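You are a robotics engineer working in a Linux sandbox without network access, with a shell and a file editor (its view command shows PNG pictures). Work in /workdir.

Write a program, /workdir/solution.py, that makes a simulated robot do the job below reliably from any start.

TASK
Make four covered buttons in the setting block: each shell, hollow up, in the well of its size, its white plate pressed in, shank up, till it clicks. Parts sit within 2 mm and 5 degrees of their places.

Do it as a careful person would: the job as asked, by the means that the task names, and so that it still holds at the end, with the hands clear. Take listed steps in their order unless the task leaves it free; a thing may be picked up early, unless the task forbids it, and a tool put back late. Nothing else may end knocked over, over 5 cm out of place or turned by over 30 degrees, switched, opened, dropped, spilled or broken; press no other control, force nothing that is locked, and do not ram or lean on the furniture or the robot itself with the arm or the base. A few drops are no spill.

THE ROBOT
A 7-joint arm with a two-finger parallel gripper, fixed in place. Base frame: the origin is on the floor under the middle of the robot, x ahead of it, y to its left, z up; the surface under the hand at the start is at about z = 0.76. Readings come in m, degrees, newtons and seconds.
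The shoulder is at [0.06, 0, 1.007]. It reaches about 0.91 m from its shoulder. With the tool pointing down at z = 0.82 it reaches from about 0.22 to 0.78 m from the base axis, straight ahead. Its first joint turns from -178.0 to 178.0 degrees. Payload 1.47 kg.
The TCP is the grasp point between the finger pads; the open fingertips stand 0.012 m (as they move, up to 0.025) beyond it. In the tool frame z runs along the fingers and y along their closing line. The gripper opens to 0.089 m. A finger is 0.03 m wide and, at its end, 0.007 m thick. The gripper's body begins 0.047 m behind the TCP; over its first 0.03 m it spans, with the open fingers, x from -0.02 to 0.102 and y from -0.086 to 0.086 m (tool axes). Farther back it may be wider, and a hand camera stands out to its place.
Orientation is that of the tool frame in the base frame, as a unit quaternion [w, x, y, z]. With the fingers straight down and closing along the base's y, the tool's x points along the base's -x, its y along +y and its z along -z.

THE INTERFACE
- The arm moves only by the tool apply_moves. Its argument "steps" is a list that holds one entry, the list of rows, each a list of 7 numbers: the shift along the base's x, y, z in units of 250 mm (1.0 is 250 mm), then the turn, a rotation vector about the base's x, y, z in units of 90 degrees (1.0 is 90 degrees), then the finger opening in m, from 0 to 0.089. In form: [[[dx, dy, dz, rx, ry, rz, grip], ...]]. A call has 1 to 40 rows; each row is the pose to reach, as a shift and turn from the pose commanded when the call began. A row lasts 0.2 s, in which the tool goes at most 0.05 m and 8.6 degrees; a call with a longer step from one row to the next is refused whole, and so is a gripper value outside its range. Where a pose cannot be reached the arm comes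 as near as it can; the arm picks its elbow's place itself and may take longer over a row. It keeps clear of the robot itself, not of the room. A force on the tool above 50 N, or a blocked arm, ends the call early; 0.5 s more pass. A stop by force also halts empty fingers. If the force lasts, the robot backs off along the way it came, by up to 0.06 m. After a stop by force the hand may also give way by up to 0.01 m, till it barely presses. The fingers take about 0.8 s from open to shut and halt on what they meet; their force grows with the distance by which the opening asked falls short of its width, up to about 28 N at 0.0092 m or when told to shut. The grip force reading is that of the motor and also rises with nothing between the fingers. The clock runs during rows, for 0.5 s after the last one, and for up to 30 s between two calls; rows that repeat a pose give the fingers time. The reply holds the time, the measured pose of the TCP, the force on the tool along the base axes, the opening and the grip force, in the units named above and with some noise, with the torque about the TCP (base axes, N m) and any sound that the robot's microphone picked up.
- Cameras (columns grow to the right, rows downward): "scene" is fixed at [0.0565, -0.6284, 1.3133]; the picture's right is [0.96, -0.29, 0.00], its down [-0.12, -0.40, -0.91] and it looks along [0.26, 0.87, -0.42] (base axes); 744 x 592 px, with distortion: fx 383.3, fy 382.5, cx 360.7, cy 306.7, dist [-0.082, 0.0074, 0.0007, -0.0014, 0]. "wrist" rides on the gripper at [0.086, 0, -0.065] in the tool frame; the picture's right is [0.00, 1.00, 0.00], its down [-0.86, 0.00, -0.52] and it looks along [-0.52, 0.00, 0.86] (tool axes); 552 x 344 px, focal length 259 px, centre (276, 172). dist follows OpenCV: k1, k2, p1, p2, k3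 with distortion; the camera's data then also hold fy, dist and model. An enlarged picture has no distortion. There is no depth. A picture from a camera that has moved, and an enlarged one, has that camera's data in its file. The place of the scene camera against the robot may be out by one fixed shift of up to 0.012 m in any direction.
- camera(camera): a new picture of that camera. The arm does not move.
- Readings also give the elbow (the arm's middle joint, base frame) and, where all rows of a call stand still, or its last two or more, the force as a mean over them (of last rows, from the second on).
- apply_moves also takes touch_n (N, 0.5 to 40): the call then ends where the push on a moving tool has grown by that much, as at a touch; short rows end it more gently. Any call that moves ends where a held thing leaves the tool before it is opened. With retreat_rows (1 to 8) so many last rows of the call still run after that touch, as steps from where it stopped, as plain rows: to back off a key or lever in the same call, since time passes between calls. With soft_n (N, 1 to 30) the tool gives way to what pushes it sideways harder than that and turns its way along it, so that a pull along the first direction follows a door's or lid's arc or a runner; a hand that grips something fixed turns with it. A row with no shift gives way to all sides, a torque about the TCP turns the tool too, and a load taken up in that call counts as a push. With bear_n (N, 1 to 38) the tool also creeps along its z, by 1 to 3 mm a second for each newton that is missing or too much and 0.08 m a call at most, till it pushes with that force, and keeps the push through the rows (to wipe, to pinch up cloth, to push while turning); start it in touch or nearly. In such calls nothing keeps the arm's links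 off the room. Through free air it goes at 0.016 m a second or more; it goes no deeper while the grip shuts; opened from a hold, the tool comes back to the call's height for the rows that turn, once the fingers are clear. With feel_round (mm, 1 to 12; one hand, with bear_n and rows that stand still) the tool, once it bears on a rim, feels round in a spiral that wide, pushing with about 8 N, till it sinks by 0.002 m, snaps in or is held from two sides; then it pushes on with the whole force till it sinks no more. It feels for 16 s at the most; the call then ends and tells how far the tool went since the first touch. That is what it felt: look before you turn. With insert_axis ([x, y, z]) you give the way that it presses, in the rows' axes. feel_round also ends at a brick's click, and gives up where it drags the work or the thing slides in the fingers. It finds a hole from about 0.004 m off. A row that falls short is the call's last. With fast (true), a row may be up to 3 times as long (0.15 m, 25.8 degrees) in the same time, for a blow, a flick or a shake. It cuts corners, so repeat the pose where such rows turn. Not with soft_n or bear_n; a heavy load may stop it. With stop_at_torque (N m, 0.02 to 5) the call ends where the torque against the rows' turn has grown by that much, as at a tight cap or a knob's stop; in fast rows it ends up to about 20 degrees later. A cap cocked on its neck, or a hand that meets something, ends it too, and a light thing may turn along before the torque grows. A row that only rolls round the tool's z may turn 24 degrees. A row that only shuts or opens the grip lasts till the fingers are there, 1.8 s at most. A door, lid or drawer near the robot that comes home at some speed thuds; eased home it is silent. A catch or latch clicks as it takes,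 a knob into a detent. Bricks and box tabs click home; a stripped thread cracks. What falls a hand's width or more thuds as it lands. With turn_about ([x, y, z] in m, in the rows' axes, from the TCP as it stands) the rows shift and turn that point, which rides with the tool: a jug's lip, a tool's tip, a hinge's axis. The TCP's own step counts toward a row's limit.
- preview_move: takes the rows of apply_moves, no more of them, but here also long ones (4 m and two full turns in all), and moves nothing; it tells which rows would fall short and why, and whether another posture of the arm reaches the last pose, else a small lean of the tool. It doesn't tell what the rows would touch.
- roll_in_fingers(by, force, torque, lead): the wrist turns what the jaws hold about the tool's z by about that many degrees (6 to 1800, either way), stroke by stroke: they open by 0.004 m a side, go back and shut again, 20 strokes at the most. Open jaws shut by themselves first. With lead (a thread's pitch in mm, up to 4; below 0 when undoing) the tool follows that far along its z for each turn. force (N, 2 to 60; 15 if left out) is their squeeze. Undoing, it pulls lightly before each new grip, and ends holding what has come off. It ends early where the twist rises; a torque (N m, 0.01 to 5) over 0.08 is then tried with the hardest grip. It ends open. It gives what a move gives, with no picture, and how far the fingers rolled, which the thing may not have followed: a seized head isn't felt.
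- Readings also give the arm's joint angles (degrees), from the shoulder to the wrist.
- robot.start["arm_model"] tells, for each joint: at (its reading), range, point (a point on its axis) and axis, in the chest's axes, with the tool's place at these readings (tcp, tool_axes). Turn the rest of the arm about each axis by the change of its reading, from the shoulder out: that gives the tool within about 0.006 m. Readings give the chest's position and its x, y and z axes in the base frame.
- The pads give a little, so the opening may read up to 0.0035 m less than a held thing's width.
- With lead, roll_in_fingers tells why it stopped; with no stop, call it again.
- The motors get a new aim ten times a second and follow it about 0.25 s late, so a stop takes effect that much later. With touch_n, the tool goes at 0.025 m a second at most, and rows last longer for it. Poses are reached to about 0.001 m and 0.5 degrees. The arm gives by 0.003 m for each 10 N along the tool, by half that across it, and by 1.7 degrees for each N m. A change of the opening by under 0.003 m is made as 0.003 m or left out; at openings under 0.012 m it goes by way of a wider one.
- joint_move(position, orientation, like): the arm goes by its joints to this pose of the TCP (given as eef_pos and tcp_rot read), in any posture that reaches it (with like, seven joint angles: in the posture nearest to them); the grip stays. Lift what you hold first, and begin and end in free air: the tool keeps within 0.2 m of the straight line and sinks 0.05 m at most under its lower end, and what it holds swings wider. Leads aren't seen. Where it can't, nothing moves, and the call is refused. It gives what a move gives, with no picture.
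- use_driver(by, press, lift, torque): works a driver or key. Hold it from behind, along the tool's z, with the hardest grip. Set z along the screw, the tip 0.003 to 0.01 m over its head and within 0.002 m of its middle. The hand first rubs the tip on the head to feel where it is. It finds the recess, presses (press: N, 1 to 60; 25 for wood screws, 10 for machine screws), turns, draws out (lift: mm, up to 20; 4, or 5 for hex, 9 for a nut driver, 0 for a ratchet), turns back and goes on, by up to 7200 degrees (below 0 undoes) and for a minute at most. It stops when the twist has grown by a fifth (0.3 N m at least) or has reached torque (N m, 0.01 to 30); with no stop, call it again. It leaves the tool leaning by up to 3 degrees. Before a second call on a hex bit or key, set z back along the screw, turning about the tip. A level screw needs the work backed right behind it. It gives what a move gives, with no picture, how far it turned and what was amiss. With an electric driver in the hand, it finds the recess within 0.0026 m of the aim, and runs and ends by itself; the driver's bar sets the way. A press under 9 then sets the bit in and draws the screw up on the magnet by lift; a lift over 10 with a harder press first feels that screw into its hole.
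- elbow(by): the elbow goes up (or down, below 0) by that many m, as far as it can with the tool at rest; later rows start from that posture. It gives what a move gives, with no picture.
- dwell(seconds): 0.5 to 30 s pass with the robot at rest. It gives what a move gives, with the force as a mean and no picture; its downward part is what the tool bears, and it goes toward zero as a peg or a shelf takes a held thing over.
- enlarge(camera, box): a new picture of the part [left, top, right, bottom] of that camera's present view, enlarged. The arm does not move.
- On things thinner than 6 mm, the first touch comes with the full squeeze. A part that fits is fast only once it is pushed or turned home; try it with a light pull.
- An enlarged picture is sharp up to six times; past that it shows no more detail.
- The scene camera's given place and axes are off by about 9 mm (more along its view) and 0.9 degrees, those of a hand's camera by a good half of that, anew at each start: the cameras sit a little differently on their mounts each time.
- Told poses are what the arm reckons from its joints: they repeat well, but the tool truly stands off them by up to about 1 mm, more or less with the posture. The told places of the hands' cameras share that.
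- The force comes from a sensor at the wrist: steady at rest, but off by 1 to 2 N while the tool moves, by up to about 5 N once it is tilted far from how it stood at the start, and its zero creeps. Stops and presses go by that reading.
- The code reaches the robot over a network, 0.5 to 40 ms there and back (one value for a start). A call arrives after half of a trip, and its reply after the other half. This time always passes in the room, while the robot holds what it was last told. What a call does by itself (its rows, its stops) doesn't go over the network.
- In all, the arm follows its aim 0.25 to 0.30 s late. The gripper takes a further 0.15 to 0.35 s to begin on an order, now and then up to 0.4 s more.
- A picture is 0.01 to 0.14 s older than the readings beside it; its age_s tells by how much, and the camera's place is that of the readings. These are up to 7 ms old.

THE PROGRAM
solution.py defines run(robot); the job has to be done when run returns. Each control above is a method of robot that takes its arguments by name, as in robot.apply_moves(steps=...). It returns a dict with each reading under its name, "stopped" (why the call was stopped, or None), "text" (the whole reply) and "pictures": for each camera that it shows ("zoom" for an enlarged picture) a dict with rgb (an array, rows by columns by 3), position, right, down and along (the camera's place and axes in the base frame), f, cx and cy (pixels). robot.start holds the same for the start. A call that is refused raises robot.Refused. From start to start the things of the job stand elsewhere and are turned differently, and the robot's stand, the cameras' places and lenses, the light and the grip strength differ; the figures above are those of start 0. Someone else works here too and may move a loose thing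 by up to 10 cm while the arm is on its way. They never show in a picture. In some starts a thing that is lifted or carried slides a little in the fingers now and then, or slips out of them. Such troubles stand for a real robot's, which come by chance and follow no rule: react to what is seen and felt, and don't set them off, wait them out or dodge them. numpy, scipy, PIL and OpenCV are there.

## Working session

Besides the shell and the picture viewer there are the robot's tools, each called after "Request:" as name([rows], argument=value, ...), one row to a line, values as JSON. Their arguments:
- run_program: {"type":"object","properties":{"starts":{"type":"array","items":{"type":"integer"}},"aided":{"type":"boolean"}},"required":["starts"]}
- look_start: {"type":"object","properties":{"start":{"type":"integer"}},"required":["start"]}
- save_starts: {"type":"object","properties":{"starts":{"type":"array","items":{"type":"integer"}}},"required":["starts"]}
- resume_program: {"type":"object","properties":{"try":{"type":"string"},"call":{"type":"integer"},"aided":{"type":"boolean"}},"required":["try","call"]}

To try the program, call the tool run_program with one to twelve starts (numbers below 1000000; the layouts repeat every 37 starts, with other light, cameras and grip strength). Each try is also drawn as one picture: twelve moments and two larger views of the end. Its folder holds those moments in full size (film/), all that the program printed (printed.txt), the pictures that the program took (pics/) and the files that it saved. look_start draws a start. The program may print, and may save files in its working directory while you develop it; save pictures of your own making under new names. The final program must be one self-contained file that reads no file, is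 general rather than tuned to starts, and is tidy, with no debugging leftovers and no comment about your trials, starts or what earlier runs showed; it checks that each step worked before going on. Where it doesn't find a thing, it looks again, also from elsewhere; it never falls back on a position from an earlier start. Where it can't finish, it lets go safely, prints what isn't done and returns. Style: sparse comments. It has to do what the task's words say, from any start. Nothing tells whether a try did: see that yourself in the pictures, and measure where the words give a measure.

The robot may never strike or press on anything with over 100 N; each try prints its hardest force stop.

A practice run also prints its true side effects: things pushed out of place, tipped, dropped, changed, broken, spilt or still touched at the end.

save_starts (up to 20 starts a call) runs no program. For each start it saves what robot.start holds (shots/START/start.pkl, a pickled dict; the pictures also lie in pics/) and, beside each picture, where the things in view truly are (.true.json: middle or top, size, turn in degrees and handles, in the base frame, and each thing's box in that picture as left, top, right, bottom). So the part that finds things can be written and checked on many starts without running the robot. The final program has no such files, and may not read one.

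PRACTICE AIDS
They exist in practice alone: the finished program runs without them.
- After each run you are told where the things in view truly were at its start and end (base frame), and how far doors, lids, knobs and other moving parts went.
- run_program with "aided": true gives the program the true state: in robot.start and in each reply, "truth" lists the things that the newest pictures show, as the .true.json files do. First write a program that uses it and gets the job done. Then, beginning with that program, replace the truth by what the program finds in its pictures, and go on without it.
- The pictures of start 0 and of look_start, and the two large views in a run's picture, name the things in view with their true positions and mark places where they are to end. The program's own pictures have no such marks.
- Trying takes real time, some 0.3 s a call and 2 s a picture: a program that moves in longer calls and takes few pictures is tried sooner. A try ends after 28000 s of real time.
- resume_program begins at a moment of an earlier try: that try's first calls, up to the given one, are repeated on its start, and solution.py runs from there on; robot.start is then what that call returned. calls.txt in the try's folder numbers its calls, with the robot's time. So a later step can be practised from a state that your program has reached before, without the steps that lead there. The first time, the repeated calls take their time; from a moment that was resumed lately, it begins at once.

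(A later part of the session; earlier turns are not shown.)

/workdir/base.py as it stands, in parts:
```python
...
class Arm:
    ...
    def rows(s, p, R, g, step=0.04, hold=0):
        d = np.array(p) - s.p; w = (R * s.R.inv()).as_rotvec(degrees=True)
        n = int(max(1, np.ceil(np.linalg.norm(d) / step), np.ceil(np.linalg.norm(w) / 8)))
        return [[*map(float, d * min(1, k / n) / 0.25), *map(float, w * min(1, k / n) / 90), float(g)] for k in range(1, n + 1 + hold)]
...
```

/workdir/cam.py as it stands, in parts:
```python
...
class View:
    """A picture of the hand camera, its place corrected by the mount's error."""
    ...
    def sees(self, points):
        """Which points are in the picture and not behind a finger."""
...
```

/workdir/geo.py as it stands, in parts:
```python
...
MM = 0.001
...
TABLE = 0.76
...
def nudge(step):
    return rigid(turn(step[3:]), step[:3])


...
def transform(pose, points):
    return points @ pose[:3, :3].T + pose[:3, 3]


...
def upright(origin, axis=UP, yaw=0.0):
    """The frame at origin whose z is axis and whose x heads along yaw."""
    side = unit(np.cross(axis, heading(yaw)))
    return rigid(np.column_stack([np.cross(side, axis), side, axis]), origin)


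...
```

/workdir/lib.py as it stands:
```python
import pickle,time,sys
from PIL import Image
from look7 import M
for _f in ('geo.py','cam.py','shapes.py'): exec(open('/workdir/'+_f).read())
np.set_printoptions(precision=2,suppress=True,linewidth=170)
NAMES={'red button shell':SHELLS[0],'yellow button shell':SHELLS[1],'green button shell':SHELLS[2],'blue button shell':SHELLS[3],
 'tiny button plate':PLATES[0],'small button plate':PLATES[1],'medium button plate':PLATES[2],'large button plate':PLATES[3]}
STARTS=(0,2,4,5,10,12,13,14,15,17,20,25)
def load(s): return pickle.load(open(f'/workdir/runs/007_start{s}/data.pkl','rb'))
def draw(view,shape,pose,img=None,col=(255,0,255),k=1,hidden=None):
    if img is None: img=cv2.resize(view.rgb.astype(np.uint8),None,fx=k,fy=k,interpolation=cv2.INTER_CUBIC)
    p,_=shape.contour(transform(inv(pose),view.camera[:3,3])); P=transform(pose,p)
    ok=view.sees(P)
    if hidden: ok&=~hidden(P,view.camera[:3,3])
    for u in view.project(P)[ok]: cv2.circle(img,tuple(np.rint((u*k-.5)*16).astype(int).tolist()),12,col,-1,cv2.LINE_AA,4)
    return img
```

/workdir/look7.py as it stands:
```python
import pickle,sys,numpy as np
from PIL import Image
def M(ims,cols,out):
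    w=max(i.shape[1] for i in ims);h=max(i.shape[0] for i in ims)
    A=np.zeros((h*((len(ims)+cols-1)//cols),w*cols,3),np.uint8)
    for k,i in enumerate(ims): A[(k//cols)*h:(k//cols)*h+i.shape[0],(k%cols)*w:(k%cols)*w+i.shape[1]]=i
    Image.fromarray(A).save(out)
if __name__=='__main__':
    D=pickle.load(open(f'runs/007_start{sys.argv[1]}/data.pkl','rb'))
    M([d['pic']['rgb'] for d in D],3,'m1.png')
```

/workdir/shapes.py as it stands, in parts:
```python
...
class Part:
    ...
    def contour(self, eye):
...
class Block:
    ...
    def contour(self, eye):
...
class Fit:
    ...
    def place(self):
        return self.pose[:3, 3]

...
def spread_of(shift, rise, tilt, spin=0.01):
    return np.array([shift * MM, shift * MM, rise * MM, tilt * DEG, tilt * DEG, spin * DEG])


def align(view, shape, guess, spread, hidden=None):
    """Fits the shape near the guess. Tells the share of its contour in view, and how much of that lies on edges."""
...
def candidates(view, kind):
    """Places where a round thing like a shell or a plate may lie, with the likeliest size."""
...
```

```bash
cd /workdir && python3 -c "
from lib import *
for s in STARTS: print(s,[d['width'] for d in load(s)], load(s)[0]['pic']['f'])
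"; cat runs/007_start20/printed.txt | head -20
```

```text
0 [0.0888, 0.0888, 0.0888, 0.0888, 0.0888, 0.0888, 0.0888, 0.0888, 0.0888, 0.0888, 0.0888] 259.0
2 [0.0888, 0.0888, 0.0888, 0.0888, 0.0888, 0.0888, 0.0888, 0.0888, 0.0888, 0.0888, 0.0888] 259.0
4 [0.0887, 0.0887, 0.0887, 0.0887, 0.0887, 0.0887, 0.0887, 0.0887, 0.0887, 0.0887, 0.0887] 259.0
5 [0.0887, 0.0887, 0.0887, 0.0887, 0.0887, 0.0887, 0.0887, 0.0887, 0.0887, 0.0887, 0.0887] 259.0
10 [0.0889, 0.0889, 0.0889, 0.0889, 0.0889, 0.0889, 0.0889, 0.0889, 0.0889, 0.0889, 0.0889] 259.0
12 [0.0887, 0.0887, 0.0887, 0.0887, 0.0887, 0.0887, 0.0887, 0.0887, 0.0887, 0.0887, 0.0887] 259.0
13 [0.0888, 0.0888, 0.0888, 0.0888, 0.0888, 0.0888, 0.0888, 0.0888, 0.0888, 0.0888, 0.0888] 259.0
14 [0.0888, 0.0888, 0.0888, 0.0888, 0.0888, 0.0888, 0.0888, 0.0888, 0.0888, 0.0888, 0.0888] 259.0
15 [0.0888, 0.0888, 0.0888, 0.0888, 0.0888, 0.0888, 0.0888, 0.0888, 0.0888, 0.0888, 0.0888] 259.0
17 [0.0889, 0.0889, 0.0889, 0.0889, 0.0889, 0.0889, 0.0889, 0.0889, 0.0889, 0.0889, 0.0889] 259.0
20 [0.0888, 0.0888, 0.0888, 0.0888, 0.0888, 0.0888, 0.0888, 0.0888, 0.0888, 0.0888, 0.0888] 259.0
25 [0.0888, 0.0888, 0.0888, 0.0888, 0.0888, 0.0888, 0.0888, 0.0888, 0.0888, 0.0888, 0.0888] 259.0
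-50 True [2.6, -3.1, -2.9, 121.2, -0.3, 32.1, 0.4] [-0.21832523  0.6692875   0.09962858]
-25 True [14.9, -3.0, 9.8, 121.1, 0.8, 32.1, -0.1] [-0.88498928  1.67526977 -0.20037142]
0 True [46.5, -2.9, 3.2, 121.1, -0.3, 31.7, 0.6] [-0.19368848  1.32659601  0.09962858]
25 True [72.6, -2.9, 1.9, 121.1, 0.1, 31.7, 0.2] [ 1.25548134  0.02856531 -0.10037142]
50 True [82.5, -3.1, 17.0, 121.1, 1.4, 31.9, -1.1] [-0.42172948 -0.60745924  0.49962858]
0 0 True [53.6, -1.4, -3.9, 135.7, 0.0, 23.2, 0.1] [-0.88915387  0.52347812  0.07249478]
0 0 True [49.5, 18.9, 0.2, 105.7, -0.1, 55.4, 0.1] [-0.22476628  0.21402521  0.01726294]
70 0 True [50.4, 16.4, 1.6, 107.7, -0.6, 55.7, -67.4] [-0.43623324 -0.77477884 -0.1396141 ]
140 0 True [46.8, 12.0, 4.7, 113.8, -1.0, 53.9, -137.7] [-0.1933085   0.09383671  0.2603859 ]
-70 0 True [48.8, 16.7, -1.7, 107.3, 0.8, 56.0, 67.2] [ 0.28235911 -0.27551276  0.2603859 ]
-140 0 True [48.5, 12.1, -0.5, 113.7, 0.0, 54.2, 138.6] [-0.16987975 -0.13236549  0.4603859 ]
```

```bash
cd /workdir && cat > t8.py <<'E'
from lib import *
cal=pickle.load(open('cal.pkl','rb')); rows=[]; miss=[]
t0=time.time();n=0
for s in STARTS:
    D=load(s)
    for k,d in enumerate(D[:6]):
        v=View(d['pic'],nudge(cal[s]),d['width']); n+=1
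        T={NAMES[t['name']]:t for t in d['truth'] if t['name'] in NAMES}; got=set()
        for kind in('shell','plate'):
            for size,p,score in candidates(v,kind):
                part=Part(kind,size); f=align(v,part,upright([p[0],p[1],TABLE+.0005]),spread_of(2,1.5,2))
                near=[q for q,t in T.items() if norm(f.place[:2]-t['centre'][:2])<.008]
                lab='ok' if part in near else 'size' if near and near[0].kind==kind else 'kind' if near else 'false'
                if lab=='ok': got.add(part)
                rows.append((s,k,kind,size,lab,score,f.match,f.share,f.place,norm(f.place[:2]-T[part]['centre'][:2])/MM if lab=='ok' else 0))
        for q,t in T.items():
            if q not in got:
                P=transform(upright(np.array(t['centre'])-[0,0,.0065]),q.contour(np.array([0,0,.3]))[0])
                if v.sees(P).mean()>.7: miss.append((s,k,str(q),v.sees(P).mean()))
print((time.time()-t0)/n); pickle.dump(rows,open('rows.pkl','wb'))
print(miss)
for kind in('shell','plate'):
    for lab in('ok','size','kind','false'):
        R=np.array([r[5:8]+(r[9],) for r in rows if r[2]==kind and r[4]==lab and r[7]>.7])
        if len(R): print(kind,lab,len(R),'score',np.percentile(R[:,0],[0,5,50,95,100]),'match',np.percentile(R[:,1],[0,5,50,95,100]),'err',np.percentile(R[:,3],[50,95,100]))
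E
python3 t8.py
```

```text
0.9629008008374108
[(2, 5, 'shell of the 44 mm button', np.float64(1.0)), (5, 1, 'shell of the 52 mm button', np.float64(0.9027777777777778)), (5, 4, 'shell of the 52 mm button', np.float64(1.0)), (10, 2, 'plate of the 28 mm button', np.float64(1.0)), (10, 4, 'shell of the 52 mm button', np.float64(1.0)), (10, 5, 'shell of the 44 mm button', np.float64(1.0)), (10, 5, 'shell of the 52 mm button', np.float64(1.0)), (12, 1, 'shell of the 52 mm button', np.float64(0.8888888888888888)), (12, 4, 'shell of the 52 mm button', np.float64(1.0)), (13, 4, 'shell of the 52 mm button', np.float64(1.0)), (15, 2, 'shell of the 44 mm button', np.float64(1.0)), (25, 2, 'shell of the 44 mm button', np.float64(1.0)), (25, 4, 'shell of the 44 mm button', np.float64(1.0)), (25, 4, 'shell of the 52 mm button', np.float64(0.8263888888888888))]
shell ok 109 score [0.3  0.41 0.58 0.72 0.75] match [0.65 0.74 0.95 1.   1.  ] err [1.34 2.91 3.75]
shell size 15 score [0.28 0.3  0.41 0.48 0.5 ] match [0.24 0.28 0.42 0.54 0.56] err [0. 0. 0.]
shell kind 56 score [0.2  0.2  0.25 0.33 0.37] match [0.19 0.29 0.42 0.56 0.63] err [0. 0. 0.]
shell false 74 score [0.2  0.2  0.23 0.3  0.33] match [0.1  0.16 0.29 0.52 0.86] err [0. 0. 0.]
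plate ok 134 score [0.46 0.57 0.73 0.8  0.83] match [0.58 0.73 0.98 1.   1.  ] err [1.56 2.96 3.68]
plate size 1 score [0.29 0.29 0.29 0.29 0.29] match [0.54 0.54 0.54 0.54 0.54] err [0. 0. 0.]
plate kind 92 score [0.22 0.27 0.36 0.56 0.66] match [0.44 0.5  0.8  1.   1.  ] err [0. 0. 0.]
plate false 465 score [0.2  0.22 0.31 0.37 0.43] match [0.12 0.18 0.35 0.63 0.9 ] err [0. 0. 0.]
```

```bash
cd /workdir && sed -n '/^def run/,$p' runs/006_start7/solution.py; cut -c1-220 runs/006_start7/printed.txt | head -120
```

```text
def run(robot):
    a = Arm(robot); out = []
    bias = np.array([.00075, -.0003, 0])
    def say(tag, r):
        extra = [l for l in r['text'].split('\n') if not l.startswith(('time', 'eef_pos', 'tcp_rot', 'force:', 'torque', 'width', 'grasp_force', 'joint', 'elbow', 'chest'))]
        print(tag, r['time'], r['eef_pos'], r['force'], r['torque'], r['width'], r['grasp_force'], extra, [k for k in r if k not in robot.start])
    def shot(tag):
        w = robot.camera(camera='wrist'); z = robot.enlarge(camera='wrist', box=[276 - 112, 140, 276 + 112, 280])
        out.append(dict(tag=tag, full=w['pictures']['wrist'], zoom=z['pictures']['zoom'], truth=w.get('truth')))
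        print('   ', tag, [(t['name'], t['centre'], t['tilt'], t['foot_top_z']) for t in w.get('truth', []) if t['name'] in names])
    def jump(p, R):
        r = robot.joint_move(position=list(map(float, p)), orientation=wxyz(R), like=[float(azim(p)), 20, 0, 110, 0, 50, 0]); a.p = np.array(p); a.R = R; a.last = r
        print('jump', r['joint angles'], r['time'], np.array(r['eef_pos']) - p)
    def tcp(pt, R, w, h, lean, xo):
        # pt: point of the part's axis on the ground; h: height of the lowest finger corner
        c = R.apply([-.015, 0, tip(w)]); u = R.apply([1, 0, 0]); u[2] = 0; u /= np.linalg.norm(u)
        return np.array(pt) + [0, 0, h] - u * xo - c - bias
    yaw = np.radians(-153.378); B = np.array([.4444, .3038, .78])
    def well(k): return B + Rot.from_euler('z', yaw).apply([[-.1009, -.047, .0149, .0847][k], .002, 0])
    S = [(.26704, .42545), (.29638, .32442), (.1417, .45385), (.26105, .60776)]; PL = [(.6223, .2793), (.5298, .14025), (.561, .2466), (.33246, .38234)]
    for k, lean, off in ((0, 0, 0), (1, 0, .0015), (3, 22, 0), (2, 0, .003)):
        names = [['red', 'yellow', 'green', 'blue'][k] + ' button shell', ['tiny', 'small', 'medium', 'large'][k] + ' button plate', 'setting block']
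        d = .028 + .008 * k
        for what, src, w, h, base in (('shell', S[k], d, .007 if not lean else .004, 0), ('plate', PL[k], .012, .0065 if not lean else .0045, .0065)):
            xo = .015 if not lean else .008
            src = np.array([*src, .76]); R = tool(azim(src), lean); p = tcp(src, R, w, h, lean, xo)
            jump([p[0], p[1], .88], R); a.go(p + [0, 0, .03], g=w + .01, hold=2); a.go(p, step=.01); shot(what + ' before')
            say('close', a.go(g=w - .004)); shot(what + ' closed')
            say('lift', a.go([p[0], p[1], .88], step=.02))
            dst = well(k) + [0, 0, base] + [off, 0, 0] ; R = tool(azim(dst), lean); p = tcp(dst, R, w, h, lean, xo)
            jump([p[0], p[1], .89], R); say('hover', a.go(p + [0, 0, .03], step=.02)); say('dwell', robot.dwell(seconds=1)); shot(what + ' hover')
            a.go(p + [0, 0, .004], step=.01); print('  entry z', p[2])
            say('touch', a.go(p - [0, 0, .012], step=.001, touch_n=4)); shot(what + ' touch')
            if what == 'plate':
                for f in (10, 20, 30):
                    say('push %d' % f, a.go(a.p - [0, 0, .014], step=.001, touch_n=f))
                shot('pushed')
            say('open', a.go(g=w + .008)); a.go(a.p + [0, 0, .03]); shot(what + ' left')
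            if what == 'plate':
                p = tcp(well(k) + [0, 0, .015], R, 0, 0, lean, .015 if not lean else .001); a.go(p + [0, 0, .008], g=0, hold=3)
                say('touch top', a.go(p - [0, 0, .01], step=.001, touch_n=3)); print('  top z', p[2])
                say('press', a.go(a.p - [0, 0, .02], step=.001, touch_n=38)); a.go(a.p + [0, 0, .03]); shot('pressed')
            a.go([a.p[0], a.p[1], .89])
    pickle.dump(out, open('data.pkl', 'wb'))
jump [62.3, 6.8, 1.8, 123.9, -0.3, 49.3, 0.4] 2.5 [ 0.00011 -0.00065 -0.0004 ]
    shell before [('setting block', [0.444, 0.304, 0.77], 0, [0.76, 0.78]), ('red button shell', [0.274, 0.374, 0.766], 0, [0.76, 0.773]), ('tiny button plate', [0.622, 0.28, 0.767], 0, [0.76, 0.774])]
close 7.0 [0.2665, 0.4259, 0.7913] [-0.1, -0.2, 0.0] [0.03, -0.03, 0.01] 0.0243 0.0 ['mean force: [-0.1, -0.1, 0.06]'] ['mean force', "joints allow a turn about the tool's z of"]
    shell closed [('setting block', [0.444, 0.304, 0.77], 0, [0.76, 0.78]), ('red button shell', [0.274, 0.374, 0.766], 0, [0.76, 0.773]), ('tiny button plate', [0.622, 0.28, 0.767], 0, [0.76, 0.774])]
lift 8.6 [0.2655, 0.4256, 0.8799] [0.2, 0.2, -0.1] [-0.03, 0.02, 0.0] 0.0243 0.0 [] ["joints allow a turn about the tool's z of"]
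jump [35.8, 26.7, 0.7, 93.9, -0.3, 59.6, 0.2] 10.7 [-0.00114901  0.00167443  0.0005    ]
hover 12.7 [0.5346, 0.3475, 0.8416] [-0.1, 0.1, 0.0] [-0.03, -0.01, 0.0] 0.0243 0.1 [] ["joints allow a turn about the tool's z of"]
dwell 14.2 [0.5345, 0.3477, 0.8418] [-0.1, 0.1, -0.1] [-0.01, -0.01, 0.01] 0.0243 0.1 ['mean force: [-0.11, 0.07, -0.07]'] ['mean force']
    shell hover [('setting block', [0.444, 0.304, 0.77], 0, [0.76, 0.78]), ('red button shell', [0.274, 0.374, 0.766], 0, [0.76, 0.773]), ('tiny button plate', [0.622, 0.28, 0.767], 0, [0.76, 0.774])]
  entry z 0.81184
touch 18.9 [0.5351, 0.3476, 0.8052] [0.1, 0.1, 0.2] [-0.04, 0.03, 0.0] 0.0243 0.1 ["stopped in row 15: the force on the tool changed by as much as was asked; the commanded pose now lies on the row's line, as far along as
    shell touch [('setting block', [0.444, 0.304, 0.77], 0, [0.76, 0.78]), ('red button shell', [0.274, 0.374, 0.766], 0, [0.76, 0.773]), ('tiny button plate', [0.622, 0.28, 0.767], 0, [0.76, 0.774])]
open 20.1 [0.5351, 0.3475, 0.8052] [0.2, 0.1, 0.0] [-0.01, 0.02, 0.0] 0.0365 0.0 ['mean force: [0.19, 0.2, 0.02]'] ['mean force', "joints allow a turn about the tool's z of"]
    shell left [('setting block', [0.444, 0.304, 0.77], 0, [0.76, 0.78]), ('red button shell', [0.274, 0.374, 0.766], 0, [0.76, 0.773]), ('tiny button plate', [0.622, 0.28, 0.767], 0, [0.76, 0.774])]
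jump [28.0, 35.3, -2.1, 82.2, 1.2, 62.7, -0.8] 22.9 [-5.e-05 -4.e-04  1.e-04]
    plate before [('setting block', [0.444, 0.304, 0.77], 0, [0.76, 0.78]), ('red button shell', [0.274, 0.374, 0.766], 0, [0.76, 0.773]), ('tiny button plate', [0.622, 0.28, 0.767], 0, [0.76, 0.774])]
close 27.0 [0.6218, 0.2793, 0.792] [0.2, 0.1, 0.0] [-0.02, 0.03, 0.01] 0.0116 17.4 ['mean force: [0.21, 0.08, 0.11]'] ['mean force', "joints allow a turn about the tool's z of"]
    plate closed [('setting block', [0.444, 0.304, 0.77], 0, [0.76, 0.78]), ('red button shell', [0.274, 0.374, 0.766], 0, [0.76, 0.773]), ('tiny button plate', [0.623, 0.28, 0.767], 0, [0.76, 0.774])]
lift 28.6 [0.6214, 0.2796, 0.8803] [0.2, 0.1, -0.3] [-0.02, 0.04, 0.01] 0.0116 17.2 [] ["joints allow a turn about the tool's z of"]
jump [34.0, 26.7, 2.5, 94.1, -1.1, 59.2, 0.4] 30.2 [6.50986832e-04 7.44338004e-05 4.00000000e-04]
hover 31.3 [0.5349, 0.3477, 0.8483] [0.1, -0.1, -0.1] [0.01, 0.01, 0.0] 0.0116 16.3 [] ["joints allow a turn about the tool's z of"]
dwell 32.8 [0.5348, 0.3475, 0.8482] [0.0, 0.1, -0.1] [-0.01, 0.0, 0.01] 0.0116 16.0 ['mean force: [0.05, 0.04, -0.21]'] ['mean force']
    plate hover [('setting block', [0.444, 0.304, 0.77], 0, [0.76, 0.78]), ('red button shell', [0.274, 0.374, 0.766], 0, [0.76, 0.773]), ('tiny button plate', [0.536, 0.348, 0.823], 0, [0.816, 0.83])]
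  entry z 0.8178399999999999
touch 38.0 [0.5351, 0.3474, 0.8062] [0.1, 0.1, -0.1] [-0.03, 0.02, 0.01] 0.0116 16.1 [] ["joints allow a turn about the tool's z of"]
    plate touch [('setting block', [0.444, 0.304, 0.77], 0, [0.76, 0.78]), ('red button shell', [0.274, 0.374, 0.766], 0, [0.76, 0.773]), ('tiny button plate', [0.536, 0.348, 0.781], 0, [0.774, 0.788])]
push 10 40.3 [0.5357, 0.3477, 0.8054] [-0.2, -0.1, 0.7] [-0.02, 0.0, 0.01] 0.0116 16.3 ["stopped in row 9: the force on the tool changed by as much as was asked; the commanded pose now lies on the row's line, as far alon
push 20 43.2 [0.5357, 0.3473, 0.8057] [-0.9, -0.9, 0.7] [0.03, -0.07, 0.02] 0.0116 15.8 ['stops so far: 1, the hardest at 50 N', 'stopped in row 12: the force on the tool passed its limit at 50 N (the readings are from a
push 30 44.0 [0.536, 0.3482, 0.8057] [0.5, 0.5, 0.7] [-0.07, 0.05, 0.01] 0.0116 16.2 ['stops so far: 2, the hardest at 50 N', 'stopped in row 2: the force on the tool passed its limit at 50 N (the readings are from after
    pushed [('setting block', [0.444, 0.304, 0.77], 0, [0.76, 0.78]), ('red button shell', [0.274, 0.374, 0.766], 0, [0.76, 0.773]), ('tiny button plate', [0.537, 0.349, 0.781], 0, [0.774, 0.788])]
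open 45.2 [0.5358, 0.3485, 0.8052] [0.2, 0.4, 0.0] [-0.06, 0.02, 0.01] 0.0199 0.2 ['mean force: [0.17, 0.29, 0.52]', 'stops so far: 2, the hardest at 50 N'] ['mean force', "joints allow a turn about the tool's z of", 'st
    plate left [('setting block', [0.444, 0.304, 0.77], 0, [0.76, 0.78]), ('red button shell', [0.274, 0.374, 0.766], 0, [0.76, 0.773]), ('tiny button plate', [0.536, 0.349, 0.78], 0, [0.774, 0.787])]
touch top 51.8 [0.5348, 0.3474, 0.8113] [0.1, 0.2, 0.3] [-0.03, 0.05, 0.02] 0.0 22.2 ['stops so far: 2, the hardest at 50 N', "stopped in row 19: the force on the tool changed by as much as was asked; the commanded pose 
  top z 0.8191
press 56.6 [0.5361, 0.3481, 0.8111] [-12.1, -8.5, 31.4] [-0.24, 0.31, 0.01] 0.0 22.1 ['stops so far: 2, the hardest at 50 N'] ["joints allow a turn about the tool's z of", 'stops so far']
    pressed [('setting block', [0.444, 0.304, 0.77], 0, [0.76, 0.78]), ('red button shell', [0.274, 0.374, 0.766], 0, [0.76, 0.773]), ('tiny button plate', [0.535, 0.348, 0.78], 0, [0.774, 0.787])]
jump [47.4, -5.8, 6.4, 138.6, 1.1, 47.2, -0.6] 61.6 [0.00057 0.00078 0.0004 ]
    shell before [('setting block', [0.444, 0.304, 0.77], 0, [0.76, 0.78]), ('yellow button shell', [0.296, 0.325, 0.766], 0, [0.76, 0.773]), ('small button plate', [0.529, 0.141, 0.767], 0, [0.76, 0.774])]
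close 65.7 [0.2956, 0.3247, 0.7912] [0.3, 0.0, -0.2] [0.02, 0.05, 0.01] 0.0352 10.8 ['mean force: [0.25, 0.06, -0.24]', 'stops so far: 2, the hardest at 50 N'] ['mean force', "joints allow a turn about the tool's z of", 
    shell closed [('setting block', [0.444, 0.304, 0.77], 0, [0.76, 0.78]), ('yellow button shell', [0.295, 0.324, 0.767], 0, [0.76, 0.773]), ('small button plate', [0.529, 0.141, 0.767], 0, [0.76, 0.774])]
lift 67.4 [0.296, 0.3249, 0.8803] [0.2, 0.0, -0.3] [0.02, 0.02, 0.01] 0.0352 10.5 ['stops so far: 2, the hardest at 50 N'] ["joints allow a turn about the tool's z of", 'stops so far']
jump [36.6, 16.9, 0.6, 108.6, 0.0, 54.4, 0.0] 69.6 [-1.26337023e-03  6.27152374e-04 -1.00000000e-04]
hover 71.5 [0.4883, 0.3239, 0.842] [0.5, 0.2, -0.1] [-0.04, 0.07, 0.01] 0.0352 11.2 ['stops so far: 2, the hardest at 50 N'] ["joints allow a turn about the tool's z of", 'stops so far']
dwell 73.1 [0.4882, 0.3239, 0.842] [0.5, 0.1, -0.1] [-0.01, 0.07, 0.01] 0.0352 10.6 ['mean force: [0.41, 0.16, -0.17]', 'stops so far: 2, the hardest at 50 N'] ['mean force', 'stops so far']
    shell hover [('setting block', [0.444, 0.304, 0.77], 0, [0.76, 0.78]), ('yellow button shell', [0.488, 0.323, 0.817], 0, [0.811, 0.824]), ('small button plate', [0.529, 0.141, 0.767], 0, [0.76, 0.774])]
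  entry z 0.81126
touch 77.1 [0.488, 0.324, 0.8069] [-0.2, 0.3, 0.2] [-0.07, 0.0, 0.01] 0.0352 11.2 ['stops so far: 2, the hardest at 50 N', "stopped in row 12: the force on the tool changed by as much as was asked; the commanded pose now
    shell touch [('setting block', [0.444, 0.304, 0.77], 0, [0.76, 0.78]), ('yellow button shell', [0.487, 0.323, 0.782], 4, [0.774, 0.79]), ('small button plate', [0.529, 0.141, 0.767], 0, [0.76, 0.774])]
open 78.5 [0.488, 0.3241, 0.8069] [-0.2, 0.3, 0.0] [-0.04, -0.02, 0.01] 0.0441 0.0 ['mean force: [-0.09, 0.31, 0.08]', 'stops so far: 2, the hardest at 50 N'] ['mean force', "joints allow a turn about the tool's z of", '
    shell left [('setting block', [0.444, 0.304, 0.77], 0, [0.76, 0.78]), ('yellow button shell', [0.487, 0.323, 0.78], 0, [0.773, 0.786]), ('small button plate', [0.529, 0.141, 0.767], 0, [0.76, 0.774])]
jump [23.8, 9.9, -7.3, 120.1, 1.7, 50.0, -1.1] 82.0 [ 0.00045  0.00115 -0.0007 ]
    plate before [('setting block', [0.444, 0.304, 0.77], 0, [0.76, 0.78]), ('yellow button shell', [0.487, 0.323, 0.78], 0, [0.773, 0.786]), ('small button plate', [0.529, 0.141, 0.767], 0, [0.76, 0.774])]
close 87.5 [0.5291, 0.1408, 0.7909] [0.4, 0.2, 0.2] [-0.03, 0.05, 0.01] 0.012 16.1 ['mean force: [0.3, 0.19, 0.11]', 'stops so far: 2, the hardest at 50 N'] ['mean force', "joints allow a turn about the tool's z of", 'st
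    plate closed [('setting block', [0.444, 0.304, 0.77], 0, [0.76, 0.78]), ('yellow button shell', [0.487, 0.323, 0.78], 0, [0.773, 0.786]), ('small button plate', [0.529, 0.141, 0.767], 0, [0.76, 0.774])]
lift 89.1 [0.5292, 0.1405, 0.8805] [0.3, 0.3, 0.1] [-0.03, 0.04, 0.01] 0.012 17.0 ['stops so far: 2, the hardest at 50 N'] ["joints allow a turn about the tool's z of", 'stops so far']
jump [37.5, 17.0, -0.5, 108.3, 0.0, 54.6, 0.0] 90.1 [ 0.00013663 -0.00037285  0.0002    ]
hover 91.2 [0.4883, 0.3232, 0.8481] [0.0, 0.2, -0.1] [-0.03, -0.01, 0.0] 0.012 16.4 ['stops so far: 2, the hardest at 50 N'] ["joints allow a turn about the tool's z of", 'stops so far']
dwell 92.7 [0.4883, 0.3231, 0.848] [0.0, 0.2, -0.2] [-0.02, 0.01, 0.01] 0.012 17.2 ['mean force: [0.06, 0.19, -0.13]', 'stops so far: 2, the hardest at 50 N'] ['mean force', 'stops so far']
    plate hover [('setting block', [0.444, 0.304, 0.77], 0, [0.76, 0.78]), ('yellow button shell', [0.487, 0.323, 0.78], 0, [0.773, 0.786]), ('small button plate', [0.489, 0.323, 0.824], 0, [0.817, 0.831])]
  entry z 0.8178399999999999
touch 96.5 [0.4887, 0.3236, 0.8162] [-0.6, 0.3, 0.0] [-0.02, 0.09, 0.01] 0.0116 17.2 ['stops so far: 2, the hardest at 50 N', "stopped in row 10: the force on the tool changed by as much as was asked; the commanded pose 
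    plate touch [('setting block', [0.444, 0.304, 0.77], 0, [0.76, 0.78]), ('yellow button shell', [0.487, 0.323, 0.782], 7, [0.772, 0.792]), ('small button plate', [0.489, 0.323, 0.793], 2, [0.785, 0.8])]
push 10 99.2 [0.488, 0.3236, 0.8136] [-0.7, 0.1, 0.6] [-0.07, 0.03, 0.0] 0.0116 17.3 ['stops so far: 2, the hardest at 50 N', "stopped in row 11: the force on the tool changed by as much as was asked; the commanded pose 
push 20 102.7 [0.4883, 0.3245, 0.8118] [-1.0, -0.2, 1.6] [-0.06, 0.04, 0.0] 0.0116 13.3 ['stops so far: 2, the hardest at 50 N', "stopped in row 15: the force on the tool changed by as much as was asked; the commanded po
push 30 106.3 [0.4883, 0.3242, 0.8115] [-9.6, -6.2, 25.0] [-0.25, 0.31, -0.01] 0.0116 10.8 ['stops so far: 2, the hardest at 50 N'] ["joints allow a turn about the tool's z of", 'stops so far']
    pushed [('setting block', [0.444, 0.304, 0.77], 0, [0.76, 0.78]), ('yellow button shell', [0.487, 0.323, 0.78], 0, [0.773, 0.786]), ('small button plate', [0.488, 0.324, 0.79], 0, [0.783, 0.796])]
open 108.3 [0.4884, 0.324, 0.8118] [0.1, 0.2, 0.1] [-0.03, 0.02, 0.0] 0.0199 0.1 ['mean force: [-0.13, 0.3, 0.28]', 'stops so far: 2, the hardest at 50 N'] ['mean force', "joints allow a turn about the tool's z of", 'sto
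    plate left [('setting block', [0.444, 0.304, 0.77], 0, [0.76, 0.78]), ('yellow button shell', [0.487, 0.323, 0.78], 0, [0.773, 0.786]), ('small button plate', [0.488, 0.323, 0.79], 0, [0.783, 0.796])]
touch top 112.6 [0.4869, 0.3221, 0.8208] [0.3, 0.3, 0.3] [-0.04, 0.06, 0.0] 0.0 22.1 ['stops so far: 2, the hardest at 50 N', "stopped in row 8: the force on the tool changed by as much as was asked; the commanded pose n
  top z 0.8191
press 117.4 [0.4869, 0.3231, 0.8189] [-11.9, -8.8, 32.2] [-0.28, 0.39, 0.03] 0.0 21.9 ['heard: snap', 'stops so far: 2, the hardest at 50 N'] ["joints allow a turn about the tool's z of", 'heard', 'stops so far']
    pressed [('setting block', [0.444, 0.304, 0.77], 0, [0.76, 0.78]), ('yellow button shell', [0.487, 0.323, 0.78], 0, [0.773, 0.786]), ('small button plate', [0.487, 0.323, 0.788], 0, [0.782, 0.795])]
jump [52.1, 26.2, 21.2, 106.8, -18.5, 27.7, 12.9] 120.7 [-0.00013886  0.00054087 -0.0005    ]
    shell before [('setting block', [0.444, 0.304, 0.77], 0, [0.76, 0.78]), ('blue button shell', [0.261, 0.608, 0.766], 0, [0.76, 0.773]), ('large button plate', [0.332, 0.383, 0.767], 0, [0.76, 0.774])]
close 125.3 [0.2598, 0.6056, 0.7906] [0.0, 0.0, -0.4] [0.02, -0.01, -0.01] 0.0517 13.3 ['mean force: [-0.02, 0.04, -0.34]', 'stops so far: 2, the hardest at 50 N'] ['mean force', "joints allow a turn about the tool's z o
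    shell closed [('setting block', [0.444, 0.304, 0.77], 0, [0.76, 0.78]), ('blue button shell', [0.261, 0.608, 0.767], 0, [0.76, 0.773]), ('large button plate', [0.332, 0.383, 0.767], 0, [0.76, 0.774])]
lift 126.9 [0.2592, 0.6059, 0.88] [0.2, -0.2, -0.4] [0.04, 0.02, 0.0] 0.0517 14.1 ['stops so far: 2, the hardest at 50 N'] ["joints allow a turn about the tool's z of", 'stops so far']
jump [0.9, -22.8, 44.1, 155.3, 37.2, 23.5, -27.0] 129.0 [ 4.17944183e-04 -8.50193997e-05  5.00000000e-04]
hover 130.2 [0.3665, 0.2628, 0.8399] [0.3, 0.3, -0.3] [-0.04, 0.05, 0.01] 0.0511 12.6 ['stops so far: 2, the hardest at 50 N'] ["joints allow a turn about the tool's z of", 'stops so far']
dwell 131.7 [0.3669, 0.2632, 0.8406] [0.3, 0.1, -0.4] [-0.01, 0.03, 0.01] 0.0511 12.3 ['mean force: [0.3, 0.18, -0.45]', 'stops so far: 2, the hardest at 50 N'] ['mean force', 'stops so far']
    shell hover [('setting block', [0.444, 0.304, 0.77], 0, [0.76, 0.78]), ('blue button shell', [0.369, 0.265, 0.816], 4, [0.808, 0.825]), ('large button plate', [0.332, 0.383, 0.767], 0, [0.76, 0.774])]
  entry z 0.810239667826804
touch 135.7 [0.3669, 0.2626, 0.8066] [0.2, -0.2, 0.1] [0.0, 0.01, 0.0] 0.0511 12.3 ['stops so far: 2, the hardest at 50 N', "stopped in row 11: the force on the tool changed by as much as was asked; the commanded pose no
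    shell touch [('setting block', [0.444, 0.304, 0.77], 0, [0.76, 0.78]), ('blue button shell', [0.369, 0.264, 0.782], 3, [0.774, 0.791]), ('large button plate', [0.332, 0.383, 0.767], 0, [0.76, 0.774])]
open 137.1 [0.3669, 0.2627, 0.8066] [0.1, 0.1, -0.5] [0.01, 0.01, 0.0] 0.0604 0.0 ['mean force: [0.14, -0.05, -0.28]', 'stops so far: 2, the hardest at 50 N'] ['mean force', "joints allow a turn about the tool's z of", '
    shell left [('setting block', [0.444, 0.304, 0.77], 0, [0.76, 0.78]), ('blue button shell', [0.369, 0.264, 0.78], 0, [0.773, 0.786]), ('large button plate', [0.332, 0.383, 0.767], 0, [0.76, 0.774])]
jump [51.4, -4.0, 3.4, 145.9, 0.3, 16.3, -0.1] 140.7 [-0.00023833  0.00042682 -0.0002    ]
    plate before [('setting block', [0.444, 0.304, 0.77], 0, [0.76, 0.78]), ('blue button shell', [0.369, 0.264, 0.78], 0, [0.773, 0.786]), ('large button plate', [0.332, 0.383, 0.767], 0, [0.76, 0.774])]
close 144.6 [0.3297, 0.38, 0.7935] [0.6, 0.2, 0.0] [-0.04, 0.07, 0.02] 0.0116 17.8 ['mean force: [0.55, 0.13, -0.05]', 'stops so far: 2, the hardest at 50 N'] ['mean force', "joints allow a turn about the tool's z of", '
    plate closed [('setting block', [0.444, 0.304, 0.77], 0, [0.76, 0.78]), ('blue button shell', [0.369, 0.264, 0.78], 0, [0.773, 0.786]), ('large button plate', [0.332, 0.383, 0.767], 0, [0.76, 0.774])]
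lift 146.2 [0.3297, 0.3804, 0.8807] [0.4, 0.2, -0.4] [-0.01, 0.05, 0.0] 0.0116 17.7 ['stops so far: 2, the hardest at 50 N'] ["joints allow a turn about the tool's z of", 'stops so far']
jump [1.1, -23.2, 44.1, 155.7, 37.9, 23.0, -27.4] 148.0 [ 0.00055897 -0.00065295  0.0002    ]
hover 149.1 [0.3662, 0.2622, 0.85] [0.1, 0.1, -0.2] [-0.01, 0.01, -0.01] 0.0116 17.7 ['stops so far: 2, the hardest at 50 N'] ["joints allow a turn about the tool's z of", 'stops so far']
dwell 150.6 [0.3662, 0.2623, 0.85] [0.2, 0.1, -0.4] [0.0, 0.01, 0.0] 0.0116 17.4 ['mean force: [0.23, 0.15, -0.29]', 'stops so far: 2, the hardest at 50 N'] ['mean force', 'stops so far']
    plate hover [('setting block', [0.444, 0.304, 0.77], 0, [0.76, 0.78]), ('blue button shell', [0.369, 0.264, 0.78], 0, [0.773, 0.786]), ('large button plate', [0.369, 0.265, 0.823], 0, [0.817, 0.83])]
  entry z 0.8196503458486776
touch 154.8 [0.3665, 0.2626, 0.816] [0.0, 0.2, 0.4] [-0.05, 0.04, 0.0] 0.0116 17.7 ['stops so far: 2, the hardest at 50 N', "stopped in row 12: the force on the tool changed by as much as was asked; the commanded pose no
    plate touch [('setting block', [0.444, 0.304, 0.77], 0, [0.76, 0.78]), ('blue button shell', [0.369, 0.265, 0.78], 0, [0.773, 0.787]), ('large button plate', [0.369, 0.265, 0.79], 0, [0.783, 0.797])]
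push 10 156.3 [0.3665, 0.2628, 0.816] [-0.1, -0.1, 0.9] [-0.03, 0.08, 0.01] 0.0116 18.0 ['stops so far: 2, the hardest at 50 N', "stopped in row 5: the force on the tool changed by as much as was asked; the commanded pos
push 20 158.4 [0.3661, 0.2629, 0.8144] [0.6, -0.2, -0.3] [-0.03, 0.07, 0.01] 0.0116 18.5 ['heard: snap', 'stops so far: 2, the hardest at 50 N', "stopped in row 8: the force on the tool changed by as much as was asked; t
push 30 160.7 [0.3667, 0.2626, 0.8137] [-0.9, -1.2, 1.5] [-0.03, 0.03, -0.01] 0.0116 18.1 ['stops so far: 2, the hardest at 50 N', "stopped in row 9: the force on the tool changed by as much as was asked; the commanded p
    pushed [('setting block', [0.444, 0.304, 0.77], 0, [0.76, 0.78]), ('blue button shell', [0.369, 0.265, 0.78], 0, [0.773, 0.787]), ('large button plate', [0.369, 0.265, 0.788], 0, [0.782, 0.795])]
open 161.9 [0.3667, 0.2629, 0.8141] [0.8, 1.0, 2.5] [0.0, 0.03, 0.0] 0.0199 0.9 ['mean force: [-0.01, 0.0, 2.3]', 'stops so far: 2, the hardest at 50 N'] ['mean force', "joints allow a turn about the tool's z of", 'stops
    plate left [('setting block', [0.444, 0.304, 0.77], 0, [0.76, 0.78]), ('blue button shell', [0.368, 0.264, 0.78], 0, [0.773, 0.786]), ('large button plate', [0.368, 0.264, 0.788], 0, [0.782, 0.795])]
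touch top 166.7 [0.3716, 0.2667, 0.8236] [0.2, 0.3, 0.5] [-0.03, 0.06, 0.0] 0.0 21.5 ['stops so far: 2, the hardest at 50 N', "stopped in row 11: the force on the tool changed by as much as was asked; the commanded pose 
  top z 0.8229642297962984
press 169.5 [0.3719, 0.2674, 0.8233] [-0.5, -0.2, 3.2] [0.01, 0.11, 0.02] 0.0 21.9 ['stops so far: 2, the hardest at 50 N', "stopped in row 12: the force on the tool changed by as much as was asked; the commanded pose no
    pressed [('setting block', [0.444, 0.304, 0.77], 0, [0.76, 0.78]), ('blue button shell', [0.369, 0.265, 0.78], 0, [0.773, 0.786]), ('large button plate', [0.369, 0.265, 0.788], 0, [0.782, 0.795])]
jump [75.4, 5.0, 4.5, 126.2, -0.5, 49.1, 0.7] 173.3 [6.5e-04 5.0e-05 2.0e-04]
    shell before [('setting block', [0.444, 0.304, 0.77], 0, [0.76, 0.78]), ('green button shell', [0.141, 0.454, 0.766], 0, [0.76, 0.773]), ('medium button plate', [0.561, 0.247, 0.767], 0, [0.76, 0.774])]
close 178.0 [0.141, 0.4539, 0.7904] [0.4, 0.0, 0.0] [-0.01, 0.05, 0.01] 0.0435 13.9 ['mean force: [0.28, 0.13, 0.09]', 'stops so far: 2, the hardest at 50 N'] ['mean force', "joints allow a turn about the tool's z of", '
    shell closed [('setting block', [0.444, 0.304, 0.77], 0, [0.76, 0.78]), ('green button shell', [0.141, 0.454, 0.767], 0, [0.76, 0.773]), ('medium button plate', [0.561, 0.247, 0.767], 0, [0.76, 0.774])]
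lift 179.6 [0.1408, 0.4536, 0.8808] [0.3, 0.2, -0.4] [-0.03, 0.05, 0.0] 0.0435 13.1 ['stops so far: 2, the hardest at 50 N'] ["joints allow a turn about the tool's z of", 'stops so far']
jump [27.1, 6.8, 11.4, 122.2, -1.8, 51.3, 1.4] 181.4 [ 0.00037413 -0.00033531  0.0002    ]
hover 182.5 [0.4342, 0.2952, 0.8395] [0.5, 0.0, -0.7] [0.0, 0.07, 0.01] 0.0435 13.6 ['stops so far: 2, the hardest at 50 N'] ["joints allow a turn about the tool's z of", 'stops so far']
dwell 184.1 [0.4344, 0.2954, 0.8403] [0.4, 0.0, -0.5] [0.0, 0.05, 0.0] 0.0435 13.8 ['mean force: [0.44, -0.02, -0.49]', 'stops so far: 2, the hardest at 50 N'] ['mean force', 'stops so far']
    shell hover [('setting block', [0.444, 0.304, 0.77], 0, [0.76, 0.78]), ('green button shell', [0.435, 0.296, 0.816], 0, [0.81, 0.823]), ('medium button plate', [0.561, 0.247, 0.767], 0, [0.76, 0.774])]
  entry z 0.81038
touch 187.4 [0.4342, 0.2956, 0.8084] [0.3, 0.2, 0.2] [-0.06, 0.08, 0.01] 0.0435 13.7 ['stops so far: 2, the hardest at 50 N', "stopped in row 8: the force on the tool changed by as much as was asked; the commanded pose n
    shell touch [('setting block', [0.444, 0.304, 0.77], 0, [0.76, 0.78]), ('green button shell', [0.435, 0.296, 0.785], 0, [0.778, 0.791]), ('medium button plate', [0.561, 0.247, 0.767], 0, [0.76, 0.774])]
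```

```bash
cd /workdir && cat > t9.py <<'E'
from lib import *
D=pickle.load(open('runs/006_start7/data.pkl','rb')); x=np.load('x7.npy')[:6]; print(x)
ims=[]
for d in D:
    if d['tag'] in('plate closed','plate hover','shell hover'): ims.append(d['zoom']['rgb'])
M(ims,3,'m1.png')
E
python3 t9.py
```

```text
[ 0.  0. -0.  0.  0. -0.]
```

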